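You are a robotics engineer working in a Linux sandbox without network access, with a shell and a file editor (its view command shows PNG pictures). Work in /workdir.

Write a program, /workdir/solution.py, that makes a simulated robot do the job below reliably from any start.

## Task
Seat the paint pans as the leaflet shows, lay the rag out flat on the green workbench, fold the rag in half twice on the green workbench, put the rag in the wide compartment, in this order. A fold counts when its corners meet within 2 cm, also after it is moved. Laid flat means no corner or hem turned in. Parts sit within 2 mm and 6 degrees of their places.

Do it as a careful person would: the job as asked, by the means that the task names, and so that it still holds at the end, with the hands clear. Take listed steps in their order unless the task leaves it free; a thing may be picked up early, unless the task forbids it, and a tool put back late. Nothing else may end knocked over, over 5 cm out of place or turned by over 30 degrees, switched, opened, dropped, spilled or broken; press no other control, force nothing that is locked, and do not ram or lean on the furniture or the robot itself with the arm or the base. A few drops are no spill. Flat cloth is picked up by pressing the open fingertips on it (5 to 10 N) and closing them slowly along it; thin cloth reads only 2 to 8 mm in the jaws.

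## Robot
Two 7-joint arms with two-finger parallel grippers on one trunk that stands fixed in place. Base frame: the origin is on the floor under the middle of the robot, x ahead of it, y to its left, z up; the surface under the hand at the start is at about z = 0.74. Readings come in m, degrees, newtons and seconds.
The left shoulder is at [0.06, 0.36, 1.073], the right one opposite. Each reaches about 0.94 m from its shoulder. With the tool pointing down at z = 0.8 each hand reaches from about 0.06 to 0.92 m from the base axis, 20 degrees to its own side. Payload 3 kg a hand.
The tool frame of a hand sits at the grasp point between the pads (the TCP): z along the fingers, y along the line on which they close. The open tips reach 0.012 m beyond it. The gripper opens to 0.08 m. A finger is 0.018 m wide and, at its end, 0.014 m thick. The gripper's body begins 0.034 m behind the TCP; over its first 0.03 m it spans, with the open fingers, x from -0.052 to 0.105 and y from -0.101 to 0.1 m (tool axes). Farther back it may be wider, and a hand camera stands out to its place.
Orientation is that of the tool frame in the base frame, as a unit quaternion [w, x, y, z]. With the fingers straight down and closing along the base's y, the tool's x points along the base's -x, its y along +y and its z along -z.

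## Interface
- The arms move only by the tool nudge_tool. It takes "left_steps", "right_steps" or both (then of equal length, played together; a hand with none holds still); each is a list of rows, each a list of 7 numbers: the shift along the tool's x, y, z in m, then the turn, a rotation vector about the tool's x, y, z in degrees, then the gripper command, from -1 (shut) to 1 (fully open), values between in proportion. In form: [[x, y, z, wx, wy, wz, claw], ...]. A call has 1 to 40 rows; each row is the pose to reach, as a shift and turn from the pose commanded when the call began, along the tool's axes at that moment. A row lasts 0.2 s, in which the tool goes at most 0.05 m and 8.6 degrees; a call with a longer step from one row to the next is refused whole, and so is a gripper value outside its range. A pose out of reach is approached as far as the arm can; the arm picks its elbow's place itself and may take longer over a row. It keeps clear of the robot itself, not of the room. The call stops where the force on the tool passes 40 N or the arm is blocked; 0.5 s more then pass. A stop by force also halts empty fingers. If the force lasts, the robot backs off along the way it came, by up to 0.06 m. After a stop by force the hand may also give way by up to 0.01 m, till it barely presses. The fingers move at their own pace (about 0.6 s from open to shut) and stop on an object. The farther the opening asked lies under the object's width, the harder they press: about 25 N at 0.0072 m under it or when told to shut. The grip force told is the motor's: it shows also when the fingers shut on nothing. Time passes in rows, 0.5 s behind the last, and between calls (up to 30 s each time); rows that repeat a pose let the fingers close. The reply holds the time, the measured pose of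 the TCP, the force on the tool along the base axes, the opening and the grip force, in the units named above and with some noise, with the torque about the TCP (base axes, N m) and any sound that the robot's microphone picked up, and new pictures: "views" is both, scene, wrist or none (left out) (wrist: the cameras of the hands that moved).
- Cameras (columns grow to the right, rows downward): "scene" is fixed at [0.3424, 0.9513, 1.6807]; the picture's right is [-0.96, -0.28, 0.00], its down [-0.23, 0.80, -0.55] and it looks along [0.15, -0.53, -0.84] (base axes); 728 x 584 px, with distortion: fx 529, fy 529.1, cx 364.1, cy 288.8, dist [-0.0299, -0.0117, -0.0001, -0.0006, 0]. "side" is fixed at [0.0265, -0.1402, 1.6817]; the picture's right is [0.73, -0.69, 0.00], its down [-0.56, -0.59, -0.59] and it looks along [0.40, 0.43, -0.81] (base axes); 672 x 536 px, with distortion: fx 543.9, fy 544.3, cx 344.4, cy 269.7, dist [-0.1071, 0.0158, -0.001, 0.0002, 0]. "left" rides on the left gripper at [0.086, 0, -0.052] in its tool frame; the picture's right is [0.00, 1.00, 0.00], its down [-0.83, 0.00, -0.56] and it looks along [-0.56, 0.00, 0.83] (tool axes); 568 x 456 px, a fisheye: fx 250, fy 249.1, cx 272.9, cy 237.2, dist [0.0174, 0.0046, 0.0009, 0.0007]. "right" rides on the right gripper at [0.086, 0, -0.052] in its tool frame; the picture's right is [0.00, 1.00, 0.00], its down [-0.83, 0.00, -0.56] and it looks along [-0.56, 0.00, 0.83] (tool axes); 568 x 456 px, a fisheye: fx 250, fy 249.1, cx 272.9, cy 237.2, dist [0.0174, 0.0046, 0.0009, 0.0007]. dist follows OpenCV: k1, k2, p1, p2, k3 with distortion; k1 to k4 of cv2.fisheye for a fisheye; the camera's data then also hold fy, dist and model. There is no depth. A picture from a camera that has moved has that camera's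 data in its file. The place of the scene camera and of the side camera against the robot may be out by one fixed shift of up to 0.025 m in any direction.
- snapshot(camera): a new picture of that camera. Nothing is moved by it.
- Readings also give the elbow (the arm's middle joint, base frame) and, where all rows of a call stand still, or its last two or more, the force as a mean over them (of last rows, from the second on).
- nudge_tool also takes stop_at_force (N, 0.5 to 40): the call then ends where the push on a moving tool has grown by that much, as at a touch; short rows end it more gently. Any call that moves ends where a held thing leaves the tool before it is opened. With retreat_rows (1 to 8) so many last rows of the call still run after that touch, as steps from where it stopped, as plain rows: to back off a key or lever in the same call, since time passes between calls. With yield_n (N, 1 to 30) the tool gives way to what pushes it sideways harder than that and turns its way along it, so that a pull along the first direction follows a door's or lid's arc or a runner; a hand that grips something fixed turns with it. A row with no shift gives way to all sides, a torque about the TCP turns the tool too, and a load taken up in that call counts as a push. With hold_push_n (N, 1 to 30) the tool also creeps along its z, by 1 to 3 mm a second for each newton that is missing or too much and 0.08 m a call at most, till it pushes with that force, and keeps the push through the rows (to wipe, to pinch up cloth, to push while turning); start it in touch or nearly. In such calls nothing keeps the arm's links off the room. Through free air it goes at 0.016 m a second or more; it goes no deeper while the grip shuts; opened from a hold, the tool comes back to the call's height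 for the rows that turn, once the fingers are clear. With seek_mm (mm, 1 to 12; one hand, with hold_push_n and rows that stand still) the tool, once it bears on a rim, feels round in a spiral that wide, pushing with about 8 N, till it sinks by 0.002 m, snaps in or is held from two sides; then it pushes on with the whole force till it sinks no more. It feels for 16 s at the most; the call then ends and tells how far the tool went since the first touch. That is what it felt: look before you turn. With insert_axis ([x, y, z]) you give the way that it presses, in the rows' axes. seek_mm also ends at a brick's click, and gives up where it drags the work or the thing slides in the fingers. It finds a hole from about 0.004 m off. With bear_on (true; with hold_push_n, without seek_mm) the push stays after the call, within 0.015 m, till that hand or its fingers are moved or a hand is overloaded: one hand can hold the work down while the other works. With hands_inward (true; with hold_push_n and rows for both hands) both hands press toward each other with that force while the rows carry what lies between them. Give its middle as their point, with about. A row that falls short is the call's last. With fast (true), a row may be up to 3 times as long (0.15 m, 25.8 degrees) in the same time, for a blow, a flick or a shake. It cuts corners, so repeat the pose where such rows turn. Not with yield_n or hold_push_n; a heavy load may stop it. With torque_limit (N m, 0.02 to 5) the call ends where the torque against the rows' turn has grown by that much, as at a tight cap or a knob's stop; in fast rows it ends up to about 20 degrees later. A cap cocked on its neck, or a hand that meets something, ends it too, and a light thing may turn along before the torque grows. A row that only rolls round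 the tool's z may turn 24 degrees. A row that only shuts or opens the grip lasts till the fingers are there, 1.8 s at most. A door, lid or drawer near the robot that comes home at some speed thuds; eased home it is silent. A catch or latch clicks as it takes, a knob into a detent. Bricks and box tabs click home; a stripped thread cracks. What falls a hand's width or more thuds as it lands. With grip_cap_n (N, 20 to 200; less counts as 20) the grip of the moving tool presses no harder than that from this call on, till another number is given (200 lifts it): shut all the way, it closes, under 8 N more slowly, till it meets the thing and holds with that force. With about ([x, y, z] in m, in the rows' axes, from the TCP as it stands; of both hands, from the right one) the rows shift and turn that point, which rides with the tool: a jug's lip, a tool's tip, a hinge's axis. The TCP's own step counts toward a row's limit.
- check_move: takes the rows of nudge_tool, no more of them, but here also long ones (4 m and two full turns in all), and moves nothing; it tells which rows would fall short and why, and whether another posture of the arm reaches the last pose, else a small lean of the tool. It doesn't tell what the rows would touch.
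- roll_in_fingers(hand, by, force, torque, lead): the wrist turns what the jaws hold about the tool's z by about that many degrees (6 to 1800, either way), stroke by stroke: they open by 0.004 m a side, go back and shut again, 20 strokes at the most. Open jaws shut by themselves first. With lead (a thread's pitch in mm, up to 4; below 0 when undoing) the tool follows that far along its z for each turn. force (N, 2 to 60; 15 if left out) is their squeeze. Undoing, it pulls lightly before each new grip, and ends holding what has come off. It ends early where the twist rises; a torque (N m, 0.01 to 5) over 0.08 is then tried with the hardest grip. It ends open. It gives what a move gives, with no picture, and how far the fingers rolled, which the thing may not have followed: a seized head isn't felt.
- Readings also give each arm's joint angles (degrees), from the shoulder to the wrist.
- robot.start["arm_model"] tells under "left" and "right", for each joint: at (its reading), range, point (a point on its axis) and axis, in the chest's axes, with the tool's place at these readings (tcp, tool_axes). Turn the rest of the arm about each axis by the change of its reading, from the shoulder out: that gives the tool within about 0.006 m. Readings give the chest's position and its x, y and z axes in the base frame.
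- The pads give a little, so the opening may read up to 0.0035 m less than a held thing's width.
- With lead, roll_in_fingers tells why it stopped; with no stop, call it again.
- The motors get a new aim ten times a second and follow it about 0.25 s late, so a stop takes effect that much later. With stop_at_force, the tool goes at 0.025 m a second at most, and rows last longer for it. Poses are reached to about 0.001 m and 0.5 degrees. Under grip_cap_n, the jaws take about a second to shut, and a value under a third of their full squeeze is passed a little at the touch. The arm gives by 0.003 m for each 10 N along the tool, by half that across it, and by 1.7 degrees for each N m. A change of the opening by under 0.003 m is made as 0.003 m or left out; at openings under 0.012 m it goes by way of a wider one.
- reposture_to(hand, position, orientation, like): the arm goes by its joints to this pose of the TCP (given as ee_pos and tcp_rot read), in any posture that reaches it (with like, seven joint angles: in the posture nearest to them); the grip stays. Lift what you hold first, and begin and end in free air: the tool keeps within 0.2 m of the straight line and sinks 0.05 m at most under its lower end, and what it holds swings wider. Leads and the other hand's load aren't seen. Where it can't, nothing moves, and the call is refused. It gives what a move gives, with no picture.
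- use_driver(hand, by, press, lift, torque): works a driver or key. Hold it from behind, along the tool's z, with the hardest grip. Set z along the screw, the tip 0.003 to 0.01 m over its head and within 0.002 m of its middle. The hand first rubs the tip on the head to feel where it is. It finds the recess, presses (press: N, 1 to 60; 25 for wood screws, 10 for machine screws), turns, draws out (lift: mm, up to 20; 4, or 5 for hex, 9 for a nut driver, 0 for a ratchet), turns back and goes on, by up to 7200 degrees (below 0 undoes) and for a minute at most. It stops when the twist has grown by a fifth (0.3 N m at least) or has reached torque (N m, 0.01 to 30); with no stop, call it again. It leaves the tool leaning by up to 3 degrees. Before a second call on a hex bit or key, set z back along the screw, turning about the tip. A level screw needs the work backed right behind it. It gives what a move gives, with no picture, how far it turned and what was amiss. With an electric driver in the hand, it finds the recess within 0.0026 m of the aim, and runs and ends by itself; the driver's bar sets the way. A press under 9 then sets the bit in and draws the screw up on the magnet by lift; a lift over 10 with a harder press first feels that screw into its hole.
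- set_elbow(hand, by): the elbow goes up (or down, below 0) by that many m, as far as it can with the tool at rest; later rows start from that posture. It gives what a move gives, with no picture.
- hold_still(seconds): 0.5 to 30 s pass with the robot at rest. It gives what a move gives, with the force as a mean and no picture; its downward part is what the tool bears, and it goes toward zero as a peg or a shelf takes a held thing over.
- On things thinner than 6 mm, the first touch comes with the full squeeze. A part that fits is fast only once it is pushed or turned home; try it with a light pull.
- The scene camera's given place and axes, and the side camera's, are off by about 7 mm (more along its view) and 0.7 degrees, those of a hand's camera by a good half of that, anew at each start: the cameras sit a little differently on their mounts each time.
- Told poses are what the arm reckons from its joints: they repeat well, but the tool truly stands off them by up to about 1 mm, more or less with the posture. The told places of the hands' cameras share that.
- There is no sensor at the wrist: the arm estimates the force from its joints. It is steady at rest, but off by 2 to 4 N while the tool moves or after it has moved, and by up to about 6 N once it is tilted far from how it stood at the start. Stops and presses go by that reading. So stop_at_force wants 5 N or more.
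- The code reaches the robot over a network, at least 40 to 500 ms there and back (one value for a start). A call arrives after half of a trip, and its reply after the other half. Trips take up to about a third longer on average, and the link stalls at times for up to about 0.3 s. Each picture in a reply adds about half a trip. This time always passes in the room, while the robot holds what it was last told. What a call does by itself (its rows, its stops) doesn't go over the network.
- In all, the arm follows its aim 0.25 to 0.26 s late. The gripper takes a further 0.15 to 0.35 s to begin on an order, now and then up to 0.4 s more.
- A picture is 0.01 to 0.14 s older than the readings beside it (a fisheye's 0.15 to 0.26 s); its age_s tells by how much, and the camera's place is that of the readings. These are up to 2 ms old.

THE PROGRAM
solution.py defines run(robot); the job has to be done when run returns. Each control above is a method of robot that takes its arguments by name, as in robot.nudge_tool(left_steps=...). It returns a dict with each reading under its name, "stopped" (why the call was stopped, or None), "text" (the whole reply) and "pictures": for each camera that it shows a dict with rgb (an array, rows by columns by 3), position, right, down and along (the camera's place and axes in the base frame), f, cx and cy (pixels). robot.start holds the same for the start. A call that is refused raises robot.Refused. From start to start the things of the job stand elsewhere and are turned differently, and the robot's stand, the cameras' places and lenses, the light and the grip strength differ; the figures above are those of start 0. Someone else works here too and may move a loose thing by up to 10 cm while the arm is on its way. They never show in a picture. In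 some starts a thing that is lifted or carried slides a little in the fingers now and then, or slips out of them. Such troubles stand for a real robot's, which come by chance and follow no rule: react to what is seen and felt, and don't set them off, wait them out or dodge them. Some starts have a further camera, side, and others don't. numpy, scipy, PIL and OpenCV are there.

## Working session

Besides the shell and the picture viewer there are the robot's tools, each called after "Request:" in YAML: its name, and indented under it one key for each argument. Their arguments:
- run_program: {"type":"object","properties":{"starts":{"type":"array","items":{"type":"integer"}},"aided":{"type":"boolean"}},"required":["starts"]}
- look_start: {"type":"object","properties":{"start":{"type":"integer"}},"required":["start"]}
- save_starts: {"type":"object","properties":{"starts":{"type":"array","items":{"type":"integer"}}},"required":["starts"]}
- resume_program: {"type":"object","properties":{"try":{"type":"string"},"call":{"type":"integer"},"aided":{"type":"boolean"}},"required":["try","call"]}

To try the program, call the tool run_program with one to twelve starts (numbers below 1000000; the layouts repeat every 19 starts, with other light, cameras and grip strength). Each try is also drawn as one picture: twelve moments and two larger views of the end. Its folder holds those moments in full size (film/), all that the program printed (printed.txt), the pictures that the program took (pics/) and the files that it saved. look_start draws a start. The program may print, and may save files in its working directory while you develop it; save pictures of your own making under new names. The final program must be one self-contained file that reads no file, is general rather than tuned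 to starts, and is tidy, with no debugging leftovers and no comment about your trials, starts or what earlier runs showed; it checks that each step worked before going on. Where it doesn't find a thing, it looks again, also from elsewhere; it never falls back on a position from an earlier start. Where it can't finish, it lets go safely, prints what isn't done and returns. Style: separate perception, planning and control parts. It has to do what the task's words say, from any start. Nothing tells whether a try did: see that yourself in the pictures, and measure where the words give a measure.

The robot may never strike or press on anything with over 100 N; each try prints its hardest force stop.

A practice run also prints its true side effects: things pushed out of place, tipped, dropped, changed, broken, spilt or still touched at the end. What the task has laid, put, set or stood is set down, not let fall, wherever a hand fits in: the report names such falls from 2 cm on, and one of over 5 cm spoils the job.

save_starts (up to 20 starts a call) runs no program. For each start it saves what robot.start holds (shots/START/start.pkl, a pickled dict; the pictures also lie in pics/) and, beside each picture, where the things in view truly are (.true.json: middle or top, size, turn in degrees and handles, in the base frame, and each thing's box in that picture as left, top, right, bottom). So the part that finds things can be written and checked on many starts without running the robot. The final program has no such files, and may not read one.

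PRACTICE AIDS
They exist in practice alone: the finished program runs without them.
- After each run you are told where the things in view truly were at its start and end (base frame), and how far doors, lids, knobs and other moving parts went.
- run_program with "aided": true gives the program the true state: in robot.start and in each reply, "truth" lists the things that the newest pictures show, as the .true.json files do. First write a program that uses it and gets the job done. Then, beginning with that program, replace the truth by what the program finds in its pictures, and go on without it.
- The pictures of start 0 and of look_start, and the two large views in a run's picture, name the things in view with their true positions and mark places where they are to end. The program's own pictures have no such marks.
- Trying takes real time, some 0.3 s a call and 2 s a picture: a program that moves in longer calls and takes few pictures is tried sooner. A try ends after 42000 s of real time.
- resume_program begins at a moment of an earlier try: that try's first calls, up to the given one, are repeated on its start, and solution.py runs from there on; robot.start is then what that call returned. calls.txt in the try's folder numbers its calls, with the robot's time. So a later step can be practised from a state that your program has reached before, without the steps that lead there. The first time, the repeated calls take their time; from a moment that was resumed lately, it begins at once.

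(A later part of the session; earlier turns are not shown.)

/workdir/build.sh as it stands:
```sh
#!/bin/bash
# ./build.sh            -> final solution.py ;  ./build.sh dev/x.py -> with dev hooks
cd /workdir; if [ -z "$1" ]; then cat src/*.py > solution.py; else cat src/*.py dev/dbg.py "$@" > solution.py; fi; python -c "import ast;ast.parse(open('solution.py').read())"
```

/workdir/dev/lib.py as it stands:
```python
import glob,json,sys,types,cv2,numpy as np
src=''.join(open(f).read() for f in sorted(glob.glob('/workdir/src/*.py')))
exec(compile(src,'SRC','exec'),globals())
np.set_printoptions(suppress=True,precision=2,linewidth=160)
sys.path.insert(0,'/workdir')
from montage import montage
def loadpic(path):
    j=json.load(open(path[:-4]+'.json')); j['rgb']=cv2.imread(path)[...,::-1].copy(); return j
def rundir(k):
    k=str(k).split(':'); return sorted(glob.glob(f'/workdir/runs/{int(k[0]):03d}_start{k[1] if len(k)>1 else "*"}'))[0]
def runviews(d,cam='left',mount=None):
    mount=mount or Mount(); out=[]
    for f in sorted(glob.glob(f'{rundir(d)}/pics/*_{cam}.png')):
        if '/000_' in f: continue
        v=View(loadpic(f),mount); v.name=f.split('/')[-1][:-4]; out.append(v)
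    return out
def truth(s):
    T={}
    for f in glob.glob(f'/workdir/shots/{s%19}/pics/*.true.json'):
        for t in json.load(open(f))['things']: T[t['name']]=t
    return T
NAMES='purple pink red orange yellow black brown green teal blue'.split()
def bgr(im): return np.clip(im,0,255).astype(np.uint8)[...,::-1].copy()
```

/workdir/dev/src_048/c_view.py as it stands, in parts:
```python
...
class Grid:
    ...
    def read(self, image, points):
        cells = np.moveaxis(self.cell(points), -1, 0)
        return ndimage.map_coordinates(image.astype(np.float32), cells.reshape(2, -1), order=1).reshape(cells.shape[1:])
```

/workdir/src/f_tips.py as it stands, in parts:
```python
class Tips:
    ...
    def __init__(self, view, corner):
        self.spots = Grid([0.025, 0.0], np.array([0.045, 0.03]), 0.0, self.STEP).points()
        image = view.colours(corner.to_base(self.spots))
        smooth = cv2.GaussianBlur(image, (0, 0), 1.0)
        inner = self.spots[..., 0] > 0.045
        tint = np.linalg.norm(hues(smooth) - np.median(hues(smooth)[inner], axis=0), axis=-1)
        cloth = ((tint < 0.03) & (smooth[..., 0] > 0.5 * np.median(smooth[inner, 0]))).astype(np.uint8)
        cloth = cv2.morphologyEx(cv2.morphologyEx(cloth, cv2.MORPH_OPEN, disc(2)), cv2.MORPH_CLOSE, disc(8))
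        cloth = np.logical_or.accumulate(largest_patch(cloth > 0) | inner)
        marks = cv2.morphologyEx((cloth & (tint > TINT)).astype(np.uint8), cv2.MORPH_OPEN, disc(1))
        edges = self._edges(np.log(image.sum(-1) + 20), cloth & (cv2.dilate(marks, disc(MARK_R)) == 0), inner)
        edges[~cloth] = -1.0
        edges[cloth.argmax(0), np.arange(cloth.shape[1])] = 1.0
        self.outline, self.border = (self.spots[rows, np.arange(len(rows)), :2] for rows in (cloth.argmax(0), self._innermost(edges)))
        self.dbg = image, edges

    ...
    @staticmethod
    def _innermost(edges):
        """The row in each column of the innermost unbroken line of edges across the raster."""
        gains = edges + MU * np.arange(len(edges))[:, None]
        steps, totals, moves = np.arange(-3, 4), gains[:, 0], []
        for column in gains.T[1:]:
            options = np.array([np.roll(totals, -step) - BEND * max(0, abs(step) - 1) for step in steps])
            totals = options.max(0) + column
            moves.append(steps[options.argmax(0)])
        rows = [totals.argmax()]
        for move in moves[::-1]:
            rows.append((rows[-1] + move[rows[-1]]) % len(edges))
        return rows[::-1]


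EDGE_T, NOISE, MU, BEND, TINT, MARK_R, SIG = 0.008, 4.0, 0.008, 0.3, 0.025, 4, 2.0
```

```bash
cd /workdir && cat src/e_rag.py src/i_plan_fold.py; cat dev/tips_test.py dev/close.py dev/t3.py dev/full.py
```

```text
# ======================================================================================
# Perception: the bench and the rag
# ======================================================================================

@dataclass(frozen=True)
class Area:
    """A level rectangle, between two corners in a frame."""
    frame: Frame
    low: np.ndarray
    high: np.ndarray

    @property
    def z(self):
        return float(self.frame.origin[2])

    def place(self, x, y):
        return self.frame.to_base([x, y, 0.0])

    def edge(self, from_front):
        """A frame on the right-hand edge, with y pointing inward."""
        return self.frame.moved([self.low[0] + from_front, self.low[1], 0.0])

    def holds(self, points, margin=0.0):
        local = self.frame.to_local(points)[..., :2]
        return ((local > self.low + margin) & (local < self.high - margin)).all(-1)


def disc(radius):
    return cv2.getStructuringElement(cv2.MORPH_ELLIPSE, (2 * radius + 1,) * 2)


def hues(image):
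    return image / (image.sum(-1, keepdims=True) + 10)


def warmth(image):
    """Below zero for the green bench, above zero for cream cloth and wood."""
    return hues(image) @ np.float32([2, -1, -1])


def paleness(image):
    """Higher for cream cloth than for wood, also across its stripes."""
    return cv2.morphologyEx(cv2.GaussianBlur(2.5 * hues(image)[..., 2], (0, 0), 1.0), cv2.MORPH_CLOSE, disc(8))


def largest_patch(mask):
    labels, count = ndimage.label(mask)
    return labels == 1 + np.bincount(labels.ravel(), minlength=2)[1:].argmax() if count else mask


def find_bench(view, board):
    """The free part of the bench's top beside the paint board, or None."""
    frame = board.moved([0.0, BOARD[0][1], BENCH_LEVEL])
    grid = Grid(frame.to_base([0.0, -0.3, 0.0]), 0.55, frame.origin[2], 0.003)
    points = grid.points()
    local = frame.to_local(points)
    image = view.colours(points)
    seen = view.shows(points) & (local[..., 1] < 0)
    hue = cv2.GaussianBlur(hues(image), (0, 0), 1.0)
    beside = hue[seen & (abs(local[..., :2] - [0.0, -0.2]) < 0.17).all(-1)]
    if not len(beside):
        return None
    greenness = beside[:, 1] - beside[:, 0]
    top = np.median(beside[greenness >= np.percentile(greenness, 60)], axis=0)
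    green = (seen & (np.linalg.norm(hue - top, axis=-1) < 0.04)).astype(np.uint8)
    green = largest_patch(cv2.morphologyEx(green, cv2.MORPH_OPEN, disc(3)) > 0)
    if green.sum() * grid.step ** 2 < 0.1:
        return None
    return Area(frame, np.percentile(local[green, :2], 0.3, axis=0), np.array([local[green, 0].max(), 0.0]))


def cover(view, point, hue):
    """What share of the ground round a point has this hue."""
    image = view.colours(Grid(point, 0.04, point[2], 0.002).points())
    return float((np.linalg.norm(cv2.GaussianBlur(hues(image), (0, 0), 1.0) - hue, axis=-1) < 0.02).mean())


@dataclass(frozen=True)
class Corner:
    """A point of the rag's outline, with the directions in which its two sides leave it.

    Its trust, from 0 to 1, tells how much it looks like a true corner that lies open.
    """
    point: np.ndarray
    sides: np.ndarray
    trust: float

    @property
    def inward(self):
        return unit(self.sides.sum(0))

    @property
    def angle(self):
        return float(np.degrees(np.arccos(np.clip(self.sides[0] @ self.sides[1], -1, 1))))


class Cloth:
    """The rag as one picture from above shows it, laid onto a level just over the area that it lies on."""

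    STEP = 0.001

    def __init__(self, view, area, layers=1, tone=warmth):
        self.view, self.area = view, area
        self.grid = Grid(view.camera.origin, 0.4, area.z + layers * LOOSE_LAYER, self.STEP)
        points = self.grid.points()
        image = view.colours(points)
        local = view.camera.to_local(points)
        seen = view.shows(points) & (local[..., 1] < 0.3 * local[..., 2]) & area.holds(points, 0.004)
        tones, shade = cv2.GaussianBlur(tone(image), (0, 0), 1.0), image[..., 0]
        ground = seen & (tones <= np.percentile(tones[seen], 35))
        lift = tones - np.median(tones[ground])
        mask = (seen & ((lift > 0.115) | (lift > 0.05) & (shade > 1.6 * np.median(shade[ground])))).astype(np.uint8)
        mask = largest_patch(cv2.morphologyEx(mask, cv2.MORPH_OPEN, disc(2)) > 0).astype(np.uint8)
        self.mask = self._sharpened(mask, shade, seen)
        self.hues = hues(image)
        self.stripes = self.mask & (self.hues[..., 0] - self.hues[..., 1] > 0.085)
        self.size = float(self.mask.sum()) * self.STEP ** 2
        self.cut_off = bool((cv2.dilate(self.mask.astype(np.uint8), disc(3)).astype(bool) & ~seen).any())
        outlines = cv2.findContours(self.mask.astype(np.uint8), cv2.RETR_EXTERNAL, cv2.CHAIN_APPROX_NONE)[0]
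        self.outline = self._resampled(max(outlines, key=len)[:, 0, ::-1]) if self.size > 0.002 else None

    @property
    def middle(self):
        return self.grid.place(ndimage.center_of_mass(self.mask))[:2]

    @property
    def hue(self):
        return np.median(self.hues[self.mask], axis=0)

    @staticmethod
    def _sharpened(mask, shade, seen):
        """Mends the notches of paint stains, and puts the edge midway between cloth and bench."""
        def local_mean(weights, spread):
            weights = weights.astype(np.float32)
            return cv2.GaussianBlur(shade * weights, (0, 0), spread) / (cv2.GaussianBlur(weights, (0, 0), spread) + 1e-6)

        hull = cv2.morphologyEx(mask, cv2.MORPH_CLOSE, disc(18))
        core, near = cv2.erode(mask, disc(3)) > 0, cv2.dilate(hull, disc(3)) > 0
        cloth, bench = local_mean(core, 12), local_mean(seen & ~near, 12)
        mask = core | (near & seen & (shade > bench + 0.42 * (cloth - bench)))
        return ndimage.binary_fill_holes(largest_patch(cv2.morphologyEx(mask.astype(np.uint8), cv2.MORPH_OPEN, disc(1)) > 0))

    def _resampled(self, cells):
        """The outline as points a step apart."""
        points = ndimage.gaussian_filter1d(self.grid.place(cells)[:, :2], 1.5, axis=0, mode="wrap")
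        way = np.concatenate([[0.0], np.cumsum(np.linalg.norm(np.diff(points, axis=0), axis=1))])
        return np.transpose([np.interp(np.arange(0, way[-1], self.STEP), way, values) for values in points.T])

    def corners(self):
        """The places where the outline juts out."""
        ahead, behind = (np.roll(self.outline, shift, axis=0) - self.outline for shift in (-28, 28))
        sharpness = (ahead * behind).sum(1) / np.linalg.norm(ahead, axis=1) / np.linalg.norm(behind, axis=1)
        juts = self.grid.read(self.mask, self.outline + (ahead + behind) / 4) > 0.5
        sharpness = np.where(juts, sharpness, -1.0)
        peaks = (sharpness == ndimage.maximum_filter1d(sharpness, 41, mode="wrap")) & (sharpness > -0.75)
        return [self._corner(index) for index in np.flatnonzero(peaks)]

    def _corner(self, index):
        middles, sides, bends = [], [], []
        for way in (1, -1):
            run = self.outline.take(index + way * np.arange(5, 46), axis=0, mode="wrap")
            _, spreads, axes = np.linalg.svd(run - run.mean(0))
            middles.append(run.mean(0))
            sides.append(axes[0] * np.sign(axes[0] @ (run[-1] - run[0])))
            bends.append(spreads[1] / np.sqrt(len(run)))
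        point = self.outline[index]
        tip = crossing(*zip(middles, sides))
        blunt = length(tip - point)
        corner = Corner(tip if blunt < 0.006 else point, np.array(sides), 0.0)
        square = np.exp(-(max(0.0, corner.angle - 92, 0.5 * (84 - corner.angle)) / 16) ** 2)
        crisp = np.exp(-(max(bends) / 0.003) ** 2 - (max(0.0, blunt - 0.003) / 0.008) ** 2)
        stripe = max(self._stripe_along(corner.point, a, b) for a, b in (sides, sides[::-1]))
        return replace(corner, trust=float(square * crisp * (0.35 + 0.65 * stripe)))

    def _stripe_along(self, point, side, other):
        """How fully a stripe runs beside this side of a corner, as it does along a hem."""
        across = unit(other - (other @ side) * side)
        spots = (point + np.linspace(0.012, 0.045, 12)[:, None, None] * side
                 + np.linspace(0.006, 0.05, 45)[:, None] * across)
        red = self.grid.read(self.stripes, spots) > 0.5
        return float((red[:, 8:32].any(1) & ~red[:, :4].any(1)).mean())

    def box(self):
        """The corners of the least rectangle round the rag."""
        return cv2.boxPoints(cv2.minAreaRect((self.outline * 1000).astype(np.float32))).astype(float) / 1000

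    def quad(self):
        """Where the four sides of the outline would meet, in turn, judged by their stretches near each corner."""
        box, points = self.box(), []
        for k, corner in enumerate(box):
            lines = []
            for neighbour in (box[k - 1], box[(k + 1) % 4]):
                along = unit(neighbour - corner)
                local = (self.outline - corner) @ np.transpose([along, square_to(along)])
                run = local[(local[:, 0] > 0.024) & (local[:, 0] < 0.075) & (abs(local[:, 1]) < 0.024)]
                slope, offset = np.polyfit(*run.T, 1) if len(run) > 20 else (0.0, 0.0)
                lines.append((corner + offset * square_to(along), along + slope * square_to(along)))
            points.append(crossing(*lines))
        return np.array(points)

    def tip_height(self, corner, other_view):
        """How high the tip at this corner stands, which is where a picture from elsewhere agrees best on it."""
        eye = self.view.camera.origin
        ray = at_height(self.outline[(self.outline @ (corner - self.middle)).argmax()], self.grid.z) - eye

        def likeness(height):
            spot = eye + ray * (self.area.z + height - eye[2]) / ray[2]
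            patch = Grid(spot, 0.008, spot[2], self.STEP).points()
            return np.corrcoef([view.colours(patch)[..., 0].ravel() for view in (self.view, other_view)])[0, 1]

        return float(max(np.arange(-0.004, 0.035, 0.001), key=likeness))

    def frame(self, near_yaw):
        """A frame on the ground in the middle of the rag, along its sides."""
        box = self.box()
        return Frame.level(at_height(box.mean(0), self.area.z), wrapped(heading(box[1] - box[0]), near_yaw, 90))

    def reach(self, frame):
        """How far the cloth extends from a frame on it along its y, across a band."""
        places = np.meshgrid(np.linspace(-0.035, 0.035, 25), np.arange(0.0, RAG_SIDE, self.STEP), [0.0])
        covered = self.grid.read(self.mask, frame.to_base(np.stack(places, -1)[:, :, 0]))
        return float(np.median(covered.sum(0)) - 0.5) * self.STEP

    def gaps(self, points):
        """How far points lie from the outline."""
        return np.linalg.norm(np.asarray(points)[:, None] - self.outline, axis=-1).min(1)


# ======================================================================================
# Planning: sliding, folding and stowing the rag
# ======================================================================================

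# The first fold hangs the rag by its middle line and lays it down: advance, height, lean.
FOLD_LAY = ((-0.24, 0.192, 15), (-0.228, 0.172, 15), (-0.09, 0.148, 5), (-0.04, 0.12, 5), (0.02, 0.06, 10), (0.07, 0.03, 20))
# The second fold turns one end over like a page: share of the way, height, outward lean.
FOLD_ARC = ((0.04, 0.03, 30), (0.25, 0.075, 15), (0.5, 0.09, 0), (0.75, 0.065, -15), (0.92, 0.03, -25), (1.0, 0.016, -25))
# The folded rag hangs by its four corners and is laid along a diagonal of the compartment.
STOW_LAY = ((-0.146, 0.25, 15), (-0.136, 0.205, 15), (-0.046, 0.165, 25), (0.024, 0.09, 30), (0.061, 0.046, 30))
# Where the under fingertip holds cloth that juts over the bench's edge: inward, height.
EDGE_HOLD = (-0.006, 0.002)
RELEASE = ((0.005, 0.0, 0.02), (0.015, 0.002, 0.03), (0.02, 0.005, 0.03), (0.05, 0.03, 0.03))  # advance, rise, opening
RELEASE_CREEP = 0.002
HALF_SIDE, HALF_DIAGONAL = RAG_SIDE / 2, RAG_SIDE / np.sqrt(2)
SLIDE_OPENING = 0.07
CURL_JUT, STRIP_JUT, PAD_JUT = 0.034, 0.028, 0.038
# The top half of the first fold comes out this much too long.
FOLD_EXCESS = 0.006
# Toward its open side: where the strip is taken, and how far the taken end is led as it turns over.
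STRIP_OFFSET, STRIP_DRIFT = 0.012, 0.004


@dataclass(frozen=True)
class Slide:
    """A move of cloth over the bench under pressing fingers: a pivot goes to a goal, and all turns about it."""
    poses: dict
    pivot: np.ndarray
    goal: np.ndarray
    turn: float

    def path(self, pose):
        """The poses, a short step apart, of a hand that sets out from this one."""
        shift = at_height(self.goal - self.pivot, 0.0)
        radius = max(length((start.position - self.pivot)[:2]) for start in self.poses.values())
        count = 1 + int(max((length(shift) + radius * np.radians(abs(self.turn))) / 0.008, abs(self.turn) / 5))
        return [replace(pose, position=self.pivot + share * shift + turned(UP * share * self.turn) @ (pose.position - self.pivot),
                        yaw=pose.yaw + share * self.turn) for share in np.arange(1, count + 1) / count]


@dataclass(frozen=True)
class EdgeGrasp:
    """A grasp of cloth that juts over the bench's edge, with one finger under it and one over it.

    Its frame lies on the edge, with y along the cloth. The hand leans outward, and by its swing along the edge.
    """
    hand: str
    frame: Frame
    lean: float = 35.0
    swing: float = 0.0

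    def pose(self, inward, height, lean, opening=None):
        """The pose with the tip of the under finger at this place."""
        pose = Pose(np.zeros(3), self.frame.yaw, (self.frame.axes @ [self.swing, -lean, 0.0])[:2], opening)
        _, closing, along = pose.frame.axes.T
        return pose.shifted(self.frame.to_base([0.0, inward, height]) - TIP_REACH * along + closing * (opening or 0.002) / 2)

    def way_in(self):
        """The poses that take the under finger round the edge, as deep as the other one allows."""
        depth = 0.01 - MAX_OPENING * np.sin(np.radians(self.lean))
        places = ((-0.048, 0.05), (-0.048, depth), (-0.014, depth), (-0.01, -0.01), EDGE_HOLD)
        return [self.pose(*place, self.lean, MAX_OPENING) for place in places]

    def closing(self):
        """The poses that shut the fingers while the under one stands still."""
        return [self.pose(*EDGE_HOLD, self.lean, opening) for opening in (*np.linspace(0.072, 0.014, 8), 0.0, 0.0)]

    def arc(self, far_end, span, drift):
        """The poses that bring the held end of a strip of this span onto its far end, which lies so far inward."""
        start = EDGE_HOLD[0]
        way = 2 * (far_end - start) - span - RELEASE_CREEP
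        return [self.pose(start + share * way, height, lean).shifted(share * drift * self.frame.axes[:, 0])
                for share, height, lean in FOLD_ARC]


def has_shape(cloth, long, short, slack):
    """Whether the rag's outline is a rectangle with these sides, so that its layers lie true on each other."""
    quad = cloth.quad()
    misfit = abs(np.sort(side_lengths(quad)) - [short, short, long, long]).max()
    return misfit < slack and skew(quad) < 0.015 and cloth.size > 0.92 * long * short


def plan_corner_slide(middle, corner, jut, edge, z):
    """The next turn of the open rag toward having this corner jut over the edge, and whether it is the last."""
    middle = at_height(middle, z)
    angle = wrapped(heading(corner - middle[:2]) + 90, edge.yaw)
    if abs(angle - edge.yaw) < 60:
        goal = edge.to_base([0.0, length(corner - middle[:2]) - jut, 0.0])
        return Slide(Hold(middle, angle, 0.145).poses(SLIDE_OPENING), middle, goal, edge.yaw - angle), True
    way = np.sign(edge.yaw - angle)
    start = wrapped(angle, edge.yaw - 15 * way, 90)
    goal = edge.to_base([0.03, HALF_DIAGONAL + 0.02, 0.0])
    return Slide(Hold(middle, start, 0.145).poses(SLIDE_OPENING), middle, goal, edge.yaw + 45 * way - start), False


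def plan_corner_draw(jut, edge, z):
    """The pose of shut fingers that guard a jutting corner, and the slide that draws it through under them."""
    guard = Pose(at_height(edge.to_base([0.0, 0.007, 0.0]), z), edge.yaw + 90, opening=0.0)
    pull = Pose(at_height(edge.to_base([0.0, 2 * HALF_DIAGONAL - jut - 0.065, 0.0]), z), edge.yaw - 90, opening=0.045)
    return guard, Slide({"left": pull}, pull.position, pull.position + (jut + 0.022) * edge.axes[:, 1], 0.0)


def plan_corner_bend(edge):
    """The poses in which shut fingers push a jutting corner down just beyond the edge, and rise again."""
    return [Pose(edge.to_base([0.0, -0.0145, TIP_REACH + height]), edge.yaw + 90) for height in (0.006, -0.006, -0.006, 0.025)]


def plan_first_fold(cloth, drawn, z):
    """The hold on the ends of the line along which the rag is halved, and the way to lay it: 1 forward, -1 backward.

    The hem that was last held comes to lie underneath.
    """
    quad = cloth.quad()
    middles = (quad + np.roll(quad, 1, axis=0)) / 2
    holds = [Hold(at_height((a + b) / 2, z), wrapped(heading(a - b) - 90, 0.0, 180), length(a - b) / 2 - SETBACK)
             for a, b in (middles[::2], middles[1::2])]
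    hold = min(holds, key=lambda hold: abs(hold.angle))
    way = -1 if drawn @ toward(hold.angle) < 0 else 1
    return replace(hold, middle=hold.middle - at_height(way * FOLD_EXCESS / 2 * toward(hold.angle), 0.0)), way


def strip_line(strip, way, edge):
    """The frame at the far end of the once folded rag, on the line along which it is taken."""
    frame = strip.frame(edge.yaw)
    return frame.moved([-STRIP_OFFSET * way, strip.reach(frame), 0.0])


def plan_strip_slide(line, way, edge, z):
    """The slide that lets the near end of the strip jut over the edge, or None if it does."""
    goal = edge.to_base([0.0, RAG_SIDE - STRIP_JUT, 0.0])
    off = edge.to_local(line.to_base([0.0, -RAG_SIDE, 0.0])) + [0.0, STRIP_JUT, 0.0]
    if abs(off[0]) < 0.015 and abs(off[1]) < 0.007 and abs(line.yaw - edge.yaw) < 4:
        return None
    hold = Hold(at_height(line.to_base([STRIP_OFFSET * way, -HALF_SIDE, 0.0]), z), line.yaw, 0.095)
    return Slide(hold.poses(SLIDE_OPENING), line.origin, goal, edge.yaw - line.yaw)


def on_edge(frame, edge):
    """The frame moved along its y to where it meets the edge."""
    return frame.moved([0.0, -edge.to_local(frame.origin)[1] / (frame.axes[:, 1] @ edge.axes[:, 1]), 0.0])


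def pad_diagonal(pad, corner_heading):
    """The frame in the middle of the twice folded rag whose y points away from its four corners."""
    return pad.frame(corner_heading + 45).moved(np.zeros(3), UP * 45)


def plan_pad_slide(diagonal, edge, shoulder, z):
    """The slide that lets the four corners jut over the edge, or None if they do."""
    goal, turn = edge.to_base([0.0, HALF_DIAGONAL / 2 - PAD_JUT, 0.0]), wrapped(edge.yaw - diagonal.yaw)
    off = edge.to_local(diagonal.origin) - edge.to_local(goal)
    if abs(off[0]) < 0.015 and abs(off[1]) < 0.006 and abs(turn) < 6:
        return None
    yaw = wrapped(diagonal.yaw + 45, heading(goal - shoulder) - 45 - turn / 2, 90)
    return Slide({"left": Pose(at_height(diagonal.origin, z), yaw, opening=SLIDE_OPENING)}, diagonal.origin, goal, turn)


def plan_corner_grasp(frame, shoulder):
    """The left hand's grasp of the four corners, leaning outward as far as its arm reaches."""
    grasps = [EdgeGrasp("left", frame, lean, swing) for lean, swing in ((35, -10), (33, -13), (30, -15), (27, -15))]
    return next((grasp for grasp in grasps if length(grasp.way_in()[1].backed(WRIST_LENGTH).position - shoulder) < 0.79), grasps[-1])


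def compartment(tray):
    return Area(tray.moved(COMPARTMENT_MIDDLE), -COMPARTMENT_HALF, COMPARTMENT_HALF)


def plan_stow(tray):
    """The poses that lay the hanging pad into the compartment, toward the corner nearest the left arm."""
    line = compartment(tray).frame.moved(np.zeros(3), UP * 135)
    return [Pose(line.to_base([advance, 0.0, height]), line.yaw - 270, lean * toward(line.yaw)) for advance, height, lean in STOW_LAY]


def fetching_spots(tray):
    """Places in the box where both fingers can close on level ground: in the wide compartment, and along the rows of pans."""
    floor = [tray.to_base(COMPARTMENT_MIDDLE + [x, y, 0.0]) for x, y in product(np.linspace(-0.05, 0.05, 5), repeat=2)]
    return floor + [seat_frame(tray, well).origin for well in (1, 2, 3, 6, 7, 8)]
exec(open('/workdir/dev/lib.py').read()); exec(open('/workdir/dev/ragdraw.py').read())
# tips_test.py which(0 slanted,1 steep) "overrides" RUN:TAG...
exec(sys.argv[2]); ims=[]; res=[]
for spec in sys.argv[3:]:
  run,tag=spec.split(':')
  for d in sorted(glob.glob(f'/workdir/runs/{int(run):03d}_start*')):
    s=d.split('start')[-1]; Ls=[L for L in looks(f'{run}:{s}') if L['tag']==tag]
    for L in (Ls if sys.argv[1]=='a' else Ls[int(sys.argv[1])::2]):
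        T=L['truth'][0]; v=L['view']
        if 'corner' in L: corner=Frame(*L['corner']).moved([0,0,0],UP*(0 if L.get('diag') else 45))
        else: corner=Frame.level(at_height(T[(T[:,:2]@toward(-45)).argmin()]+[.002,.001,0],.757),-52)
        t=Tips(v,corner); A=v.on_plane(v.project(T),corner)[:,:2]; G=lambda P: np.linalg.norm(P[:,None]-P,axis=-1).max()*1e3
        res.append((s,round(G(T)),round(G(A)),round(t.gap*1e3)))
        im,e=t.dbg; out=bgr(im*200/np.percentile(im,90)); out=cv2.resize(out[20:140],None,fx=2,fy=2,interpolation=cv2.INTER_CUBIC)
        P=lambda q: tuple(int(x) for x in (((np.asarray(q)[:2]-t.spots[0,0,:2])/t.STEP-[20,0]+.5)*2)[::-1])
        for p in t.border[::2]: cv2.circle(out,P(p),0,(255,60,0),-1)
        for p in A: cv2.circle(out,P(p),2,(255,0,255),-1)
        for p in t.points: cv2.circle(out,P(p),5,(0,255,255),1)
        cv2.putText(out,'%s G%d A%d e%d'%res[-1],(4,14),0,.5,(255,255,255),1); ims.append(out)
        if globals().get('SHOW'): ims.append(cv2.resize(bgr(np.clip(e[20:140,:,None],0,1).repeat(3,2)*255),None,fx=2,fy=2))
err=np.array([r[3]-r[2] for r in res]); print('est-apparent',err,'bad',(abs(err)>4).sum(),'of',len(err))
montage(ims,'v/a.png',8,.75)
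def _shot(s,pose,tag,frame):
    class C: pass
    c=C(); c.view=s.view_from(pose); c.area=s.bench; c.layers=0; _save(c,tag)
    _LOOKS[-1]['corner']=(frame.origin,frame.axes); _pickle.dump(_LOOKS,open('looks.pkl','wb'))
def _cframe(cloth,head,z):
    q=cloth.quad(); k=int(np.argmax(q@toward(head)))
    return Frame.level(at_height(q[k],z),heading(unit(q[k-1]-q[k])+unit(q[(k+1)%4]-q[k]))-45)
def _pair(s,f,tag):
    yaw=wrapped(f.yaw+45,-90)
    for pitch,dist in ((-15,.125),(26,.15)): _shot(s,viewpoint(f.to_base([.006,.006,.004]),yaw,pitch,dist),tag,f)
_fo=RagWork.fold_once
def _fo2(s,cloth,drawn):
    for h in (135,45,-45,-135):
        f=_cframe(cloth,h,s.bench.z+.002); _shot(s,s.over(f.origin,.17),'flatc',f)
    strip,way=_fo(s,cloth,drawn)
    for h in (90+45*way,-90-45*way):
        f=_cframe(strip,h,s.bench.z+.002); _shot(s,s.over(f.to_base([.006,.006,0]),.16),'stripc',f)
    return strip,way
RagWork.fold_once=_fo2
_fa=RagWork.fold_again
def _fa2(s,strip,way):
    pad,h=_fa(s,strip,way); _pair(s,_cframe(pad,h,s.bench.z+.002),'padc'); log('== pad',_cs()); return pad,h
RagWork.fold_again=_fa2
_stow=RagWork.stow
def _stow2(s,tray):
    try: _stow(s,tray)
    except Setback:
        if _rt()[0] is None or _rt()[0][:,1].min()<tray.origin[1]+.09: raise
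    floor=compartment(tray); pad=Cloth(s.arms.look('left'),floor,4,paleness)
    _pair(s,_cframe(pad,135,floor.z+.002),'close')
RagWork.stow=_stow2
RagWork.MOST_STEPS=26
_N=[0]; _lf=RagWork.lay_flat
def _lf2(s):
    _N[0]+=1
    if _N[0]>3: raise Unfinished('dev cap')
    return _lf(s)
RagWork.lay_flat=_lf2
def run(robot):
    arms,w,r=_setup(robot)
    try: put_rag_away(r,w); log('== DONE',_cs(),'t %.0f'%arms.reading['clock'])
    except Unfinished as e: log('== UNFINISHED',e); r.let_go()
def _close(s,target,yaw,tag):
    for pitch,dist in ((-15,.125),(26,.15)):
        class C: pass
        c=C(); c.view=s.view_from(viewpoint(target,yaw,pitch,dist)); c.area=s.bench; c.layers=0; _save(c,tag)
_stow=RagWork.stow
def _stow2(s,tray):
    try: _stow(s,tray)
    except Setback:
        if _rt()[0] is None or _rt()[0][:,1].min()<tray.origin[1]+.09: raise
    _close(s,compartment(tray).frame.to_base([-.062,.062,.006]),-45.,'close')
RagWork.stow=_stow2
RagWork.MOST_STEPS=26
_fo=RagWork.fold_once; _N=[0]
_lf=RagWork.lay_flat
def _lf2(s):
    _N[0]+=1
    if _N[0]>2: raise Unfinished('dev cap')
    return _lf(s)
RagWork.lay_flat=_lf2
traced(PanWork,'run',lambda s,r: log('== PANS t %.0f'%s.arms.reading['clock']))
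_run=run
def run(robot):
    _run(_Spy(robot)); log('== DONE',_cs())
```

```bash
cd /workdir && python - <<'E'
s=open('src/f_tips.py').read()
s=s.replace("""        self.outline, self.border = (self.spots[rows, np.arange(len(rows)), :2] for rows in (cloth.argmax(0), self._innermost(edges)))""",
"""        depth = np.cumsum(cloth, axis=0) * self.STEP
        gains = edges + MU * np.sqrt(np.minimum(depth / DEEP, 1.0)) - 20 * np.maximum(0.0, depth - FAR)
        self.outline, self.border = (self.spots[rows, np.arange(len(rows)), :2] for rows in (cloth.argmax(0), self._best_line(gains)))""")
s=s.replace("""    def _innermost(edges):
        \"\"\"The row in each column of the innermost unbroken line of edges across the raster.\"\"\"
        gains = edges + MU * np.arange(len(edges))[:, None]
""","""    def _best_line(gains):
        \"\"\"The row in each column of the unbroken line across the raster that gains most.\"\"\"
""").replace("% len(edges))","% len(gains))")
s=s.replace("EDGE_T, NOISE, MU, BEND, TINT, MARK_R, SIG = 0.008, 4.0, 0.008, 0.3, 0.025, 4, 2.0","EDGE_T, NOISE, MU, BEND, TINT, MARK_R, SIG, DEEP, FAR = 0.008, 4.0, 0.4, 0.3, 0.025, 4, 2.0, 0.03, 0.035")
open('src/f_tips.py','w').write(s)
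E
./build.sh; for mu in 0.25 0.4 0.55; do python dev/tips_test.py 0 "MU=$mu" 58:close 59:close 59:padc; done; python dev/tips_test.py 0 "MU=.4" 58:close 59:close 59:padc >/dev/null
```

```text
est-apparent [ -4   1   7   6   5 -15   8   1   1  -1  -2   1  -3   1   2   2  -6   2  -2 -17 -36   0 -55 -11  -1  -5   0  -3   1   2 -11   2 -14   0 -21 -12] bad 15 of 36
est-apparent [ -4   2   6   0   5 -15   2   1   1  -1  -2   1  -3   1   2   2  -3   2  -2  -4 -36   0 -55 -11   1  -5   0  -3   1   2  -9   2 -14   0 -21  -1] bad 10 of 36
est-apparent [ -4   2   6   0   5 -15   2   1   1  -1  -2   1  -1   1   2   2  -3   2  -2   6 -36   0 -22 -11   1  -5   0  -3   3   2  -7   2 -14   0 -25  -2] bad 11 of 36
```

View /workdir/v/a.png

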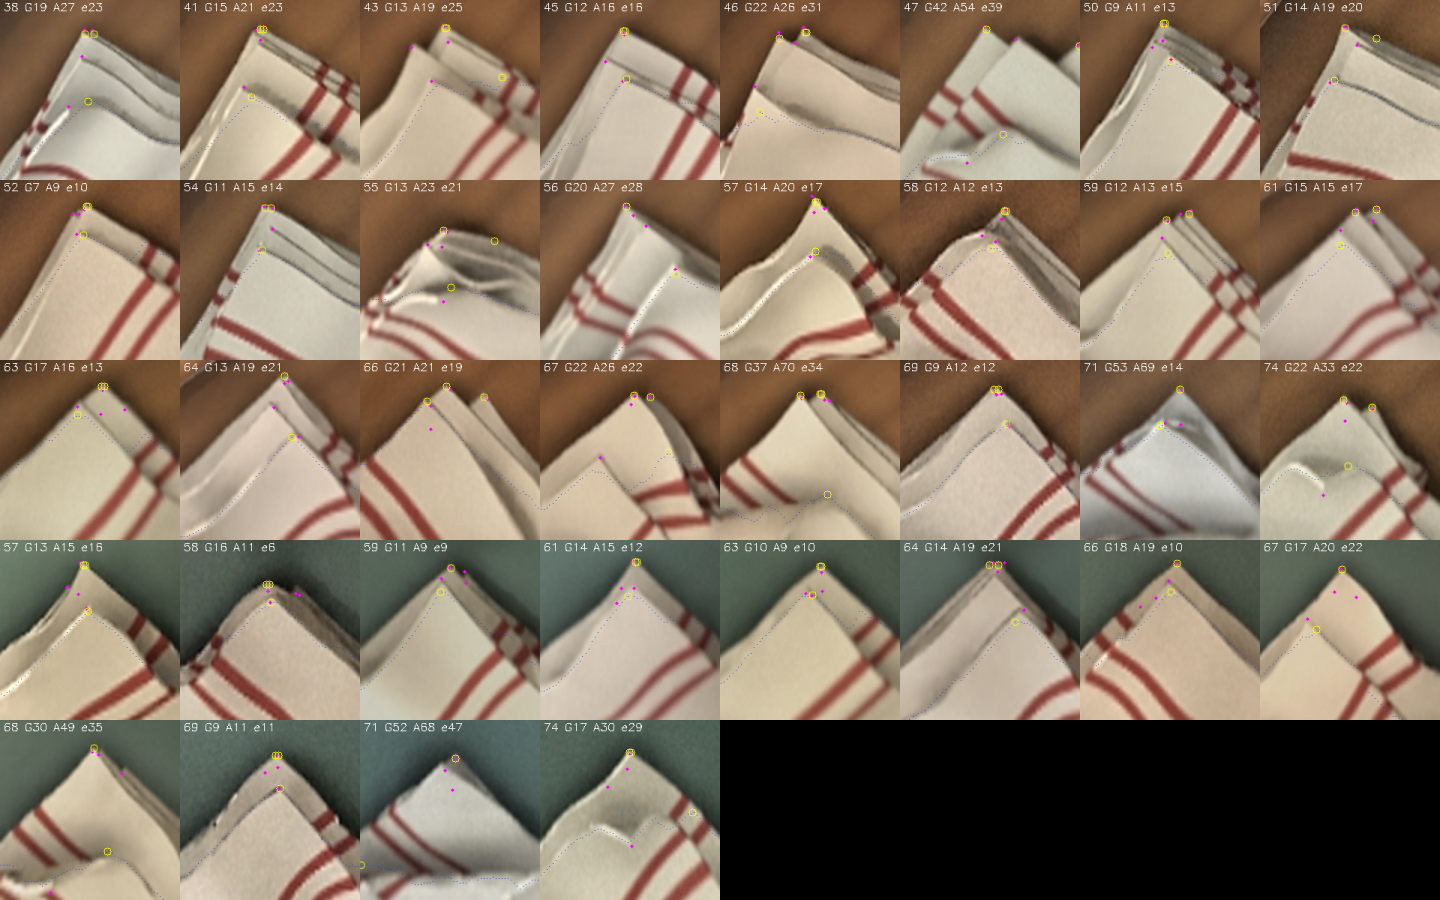

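```bash
cd /workdir && python dev/tips_test.py 1 "MU=.4" 58:close 59:close 59:padc
```

```text
est-apparent [  0   1  -1   9  -1  -9  -1  -1   2   0   0   0  -1   0  -1  -1  -9  -1  -4   4   1   2 -23   0  -8 -10  -3  -8   0  -2 -13   3  -2   0 -15   3] bad 9 of 36
```

View /workdir/v/a.png

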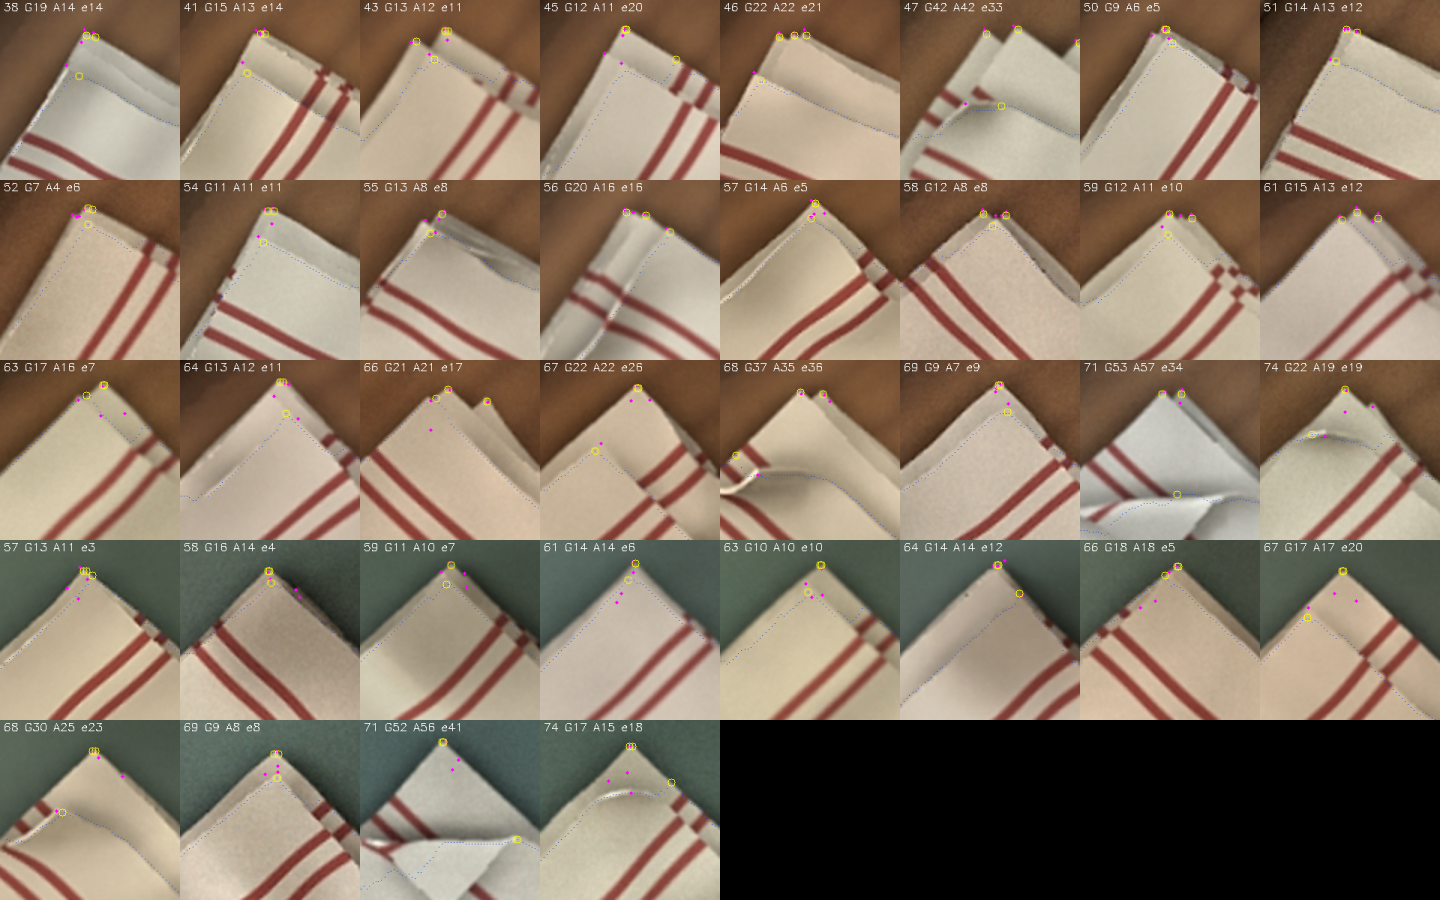

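```bash
cd /workdir && cat dev/hooks_rag.py; cat dev/ragdraw.py | head -60; grep -n "def viewpoint" -A16 src/*.py; grep -n "def overhead" -A8 src/*.py
```

```text
def _sp(p): return f"{np.round(p.position*1e3).astype(int)} y{p.yaw:.0f}"
def _mm(a): return np.round(np.asarray(a)*1e3).astype(int)
_LOOKS=[]
def _rt():
    t=TRUTH.get('rag'); return (None,None,None) if not t else (np.array(t['own_corners']),t['lies_open'],t['top_z'])
def _cs():
    c=_rt()[0]
    if c is None: return ''
    d=sorted(length(c[i]-c[j]) for i in range(4) for j in range(i)); w=d[1] if d[-1]>.15 else d[-1]
    return 'gap %.0f x %s y %s z %s top %.0f'%(w*1e3,_mm(c[:,0]),_mm(c[:,1]),_mm(c[:,2]-.74),(_rt()[2]-.74)*1e3)
_ci=Cloth.__init__
def _cinit(s,view,area,layers=1,tone=warmth):
    _ci(s,view,area,layers,tone); s.view=view; s.layers=layers
    if tone is paleness: _lk(None,s,tag='== stowed')
Cloth.__init__=_cinit
def _save(c,tag):
    v=c.view; _LOOKS.append(dict(rgb=v.rgb.astype(np.uint8),told=(v.told.origin,v.told.axes),focal=v.focal,middle=v.middle,lens=v.lens,err=v.mount.error,
      bench=(c.area.frame.origin,c.area.frame.axes,c.area.low,c.area.high),truth=_rt(),call=CALLS[0],tag=tag,pinch=[],layers=c.layers))
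    _pickle.dump(_LOOKS,open('looks.pkl','wb'))
def _lk(s,c,*a,tag='look'):
    _save(c,tag); t=_rt()
    if c.outline is None: return log(tag,len(_LOOKS)-1,'NONE',_cs())
    q=c.quad()
    log(tag,len(_LOOKS)-1,'L%d size %.2f'%(c.layers,c.size/.315**2),_mm(np.linalg.norm(q-np.roll(q,1,0),axis=1)),'cut' if c.cut_off else '',
        _cs() if c.layers>1 else 'open %s %s ears %s'%(t[1],t[2],('FLAT' if is_flat(c) else 'WHOLE' if is_whole(c) else 'OPEN')+' %s z %s'%(_mm(c.gaps(q)),None if t[0] is None else _mm(t[0][:,2]-.74)) if is_open(c) else ''),'t %.0f'%s.arms.reading['clock'] if s else '')
traced(RagWork,'look',_lk)
def _pb(s,poses,*a):
    c=_rt()[0]; s._d=''
    if _LOOKS: _LOOKS[-1]['pinch']=[p.position for p in poses.values()]; _pickle.dump(_LOOKS,open('looks.pkl','wb'))
    if c is not None:
        for p in poses.values():
            d=np.linalg.norm(c[:,:2]-p.position[:2],axis=1); s._d+=' c%d@%.0f'%(d.argmin(),d.min()*1e3)
traced(RagWork,'pinch',lambda s,r,poses,*a: log('  pinch',r,*[f"{h[0]} {_sp(p)} w{s.arms.width(h)*1e3:.1f}" for h,p in poses.items()],s._d),_pb)
traced(RagWork,'tamp',None,lambda s,*a: log('  tamp'))
traced(RagWork,'fetch',None,lambda s,*a: log('== FETCH'))
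traced(RagWork,'lay_by_one',None,lambda s,p: log('  LAY BY ONE',s.holding()))
traced(RagWork,'slide',None,lambda s,d: log('  slide',_mm(d.pivot[:2]),_mm(d.goal[:2]),'%.0f'%d.turn))
traced(RagWork,'take',lambda s,r,g,n: log('  take',r,g.hand,_mm(g.frame.origin[:2]),'yaw %.1f lean %.0f'%(g.frame.yaw,g.lean),'w %.1f'%(s.arms.width(g.hand)*1e3)))
traced(RagWork,'carry',lambda s,r,p: r or any(s.arms.openings[h] for h in p) or log('  LOST',[round(s.arms.width(h)*1e3,1) for h in p]))
traced(RagWork,'approach',lambda s,r,g: r or log('APPROACH FAILED',[(h,_sp(p),_sp(s.arms.pose(h))) for h,p in g.items()]))
traced(RagWork,'travel',lambda s,r,g,*a: r or log('TRAVEL FAILED',[(h,_sp(p),_sp(s.arms.pose(h))) for h,p in g.items()]))
traced(RagWork,'locate_bench',lambda s,r: log('bench',_mm(s.bench.place(*s.bench.low))))
traced(RagWork,'fold_once',None,lambda s,c,d: log('== flat',np.round(d,1)))
traced(EdgeGrasp,'arc',None,lambda s,f,L,d: log('  arc far %.0f span %.0f'%((s.frame.origin[1]+f)*1e3,L*1e3),_cs()))
traced(Arms,'unwind',lambda s,r,h,p: log('UNWIND',h,s.reading[h+'_joint angles']))
_si=Setback.__init__
Setback.__init__=lambda s,m: (log('== SETBACK',m),_si(s,m))[1]
def _setup(robot):
    robot=_Spy(robot); arms=Arms(robot); w=PanWork(arms,'left')
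    arms.go('right',Pose(np.array([.45,-.2,1.02]),0.)); w.locate_tray()
    return arms,w,RagWork(arms,w.board)
def _resume(robot,tray=(.547,.4305,.7605),err=None):
    robot=_Spy(robot); arms=Arms(robot)
    for h,m in (('left',-70),('right',70)): arms.yaws[h]=m; arms.yaws[h]=arms.pose(h).yaw
    board=Frame.level(tray,0); r=RagWork(arms,board)
    if err is not None: arms.mounts['left'].error=np.array(err)
    r.bench=Area(board.moved([0,BOARD[0][1],BENCH_LEVEL]),np.array([-.262,-.493]),np.array([.548,0])); r.spot=r.home=r.bench.place(max(.585-tray[0],-.022),-.283)
    return arms,r
_po=plan_opening
def plan_opening(*a):
    p=_po(*a)
    if p: log('  plan','hem' if p.is_hem else 'stretch' if len(p.poses)==2 else 'lone' if p.score<.5 else 'inner','%.2f'%p.score,'out',np.round(p.outward,1))
    return p
_cc=curled_corners
def curled_corners(cloth,other):
    T=_rt()[0]; b=cloth.box()
    class C: pass
    c=C(); c.view=other; c.area=cloth.area; c.layers=0; _save(c,'other')
    log('  curls est',_mm([cloth.tip_height(k,other) for k in b]),'true',None if T is None else _mm([T[np.linalg.norm(T[:,:2]-k,axis=1).argmin(),2]-.74 for k in b]))
    return _cc(cloth,other)
traced(RagWork,'uncurl',None,lambda s,*a: log('  uncurl'))
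traced(RagWork,'turn_out',None,lambda s,*a: log('  turn out'))
traced(RagWork,'draw',None,lambda s,*a: log('  draw',s.arms.reading['left_joint angles']))
def draw(view,cloth,truth=None,label='',half=.26,extra=None):
    c=cloth.middle if cloth.outline is not None else view.camera.origin[:2]
    g=Grid(c,half,cloth.grid.z,.001); im=bgr(view.colours(g.points()))
    P=lambda p: tuple(int(round(v)) for v in g.cell(np.asarray(p))[::-1])
    if cloth.outline is not None:
        for p in cloth.outline[::3]: cv2.circle(im,P(p),0,(255,255,0),-1)
        for k in cloth.corners():
            for s in k.sides: cv2.line(im,P(k.point),P(k.point+.03*s),(0,0,255),1)
            cv2.putText(im,'%.2f'%k.trust,P(k.point-.02*k.inward+[0,-.015]),0,.55,(0,255,255),2)
    if truth is not None:
        for i,t in enumerate(truth):
            q=view.on_plane(view.project(np.array(t)),Frame.level([0,0,g.z],0))
            cv2.circle(im,P(q),4,(255,0,255),-1); cv2.putText(im,'%d:%d'%(i,round((t[2]-.74)*1e3)),P(q+[.018,0,0]),0,.45,(255,0,255),1)
    for p,col in extra or []: cv2.circle(im,P(p),7,col,2)
    cv2.putText(im,label,(4,18),0,.6,(255,255,255),2)
    return im[::-1,::-1].copy() if False else im
import pickle
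def looks(run):
    out=[]
    for L in pickle.load(open(rundir(run)+'/looks.pkl','rb')):
        v=View.__new__(View); v.rgb=L['rgb'].astype(np.float32); v.told=Frame(*L['told']); v.focal=L['focal']; v.middle=L['middle']; v.lens=L['lens']; v.mount=Mount(); v.mount.error=L['err']
        b=L['bench']; L['view']=v; L['area']=Area(Frame(b[0],b[1]),b[2],b[3]); out.append(L)
    return out
src/g_plan_paint.py:55:def viewpoint(target, yaw, pitch, distance, opening=MAX_OPENING):
src/g_plan_paint.py-56-    """The pose whose camera looks at the target from this far. More pitch looks more steeply down."""
src/g_plan_paint.py-57-    pose = Pose(np.zeros(3), yaw, pitch * toward(yaw), opening)
src/g_plan_paint.py-58-    return pose.shifted(target - pose.frame.to_base(CAMERA_PLACE + distance * CAMERA_AXIS))
src/g_plan_paint.py-59-
src/g_plan_paint.py-60-
src/g_plan_paint.py-61-@dataclass(frozen=True)
src/g_plan_paint.py-62-class PanGrasp:
src/g_plan_paint.py-63-    """A way to take a pan. A direct one holds it so that it can go straight into its well."""
src/g_plan_paint.py-64-    pose: Pose
src/g_plan_paint.py-65-    width: float
src/g_plan_paint.py-66-    direct: bool
src/g_plan_paint.py-67-    room: float
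src/g_plan_paint.py-68-    score: float
src/g_plan_paint.py-69-
src/g_plan_paint.py-70-
src/g_plan_paint.py-71-def pan_grasp_options(pan, shoulder, easy_yaw):
src/h_plan_rag.py:17:def overhead(point, height, yaw=0.0):
src/h_plan_rag.py-18-    """The pose whose camera looks straight down on a point, with the fingers out of the way."""
src/h_plan_rag.py-19-    pose = Pose(np.zeros(3), yaw, 16 * toward(yaw), MAX_OPENING)
src/h_plan_rag.py-20-    return pose.shifted(point + UP * height - pose.frame.to_base(CAMERA_PLACE))
src/h_plan_rag.py-21-
src/h_plan_rag.py-22-
src/h_plan_rag.py-23-def easiest_yaw(hand, offset):
src/h_plan_rag.py-24-    """The yaw in the middle of the wrist's range, for a hand at this offset from its shoulder."""
src/h_plan_rag.py-25-    return heading(offset) - 45 * SIDES[hand]
```

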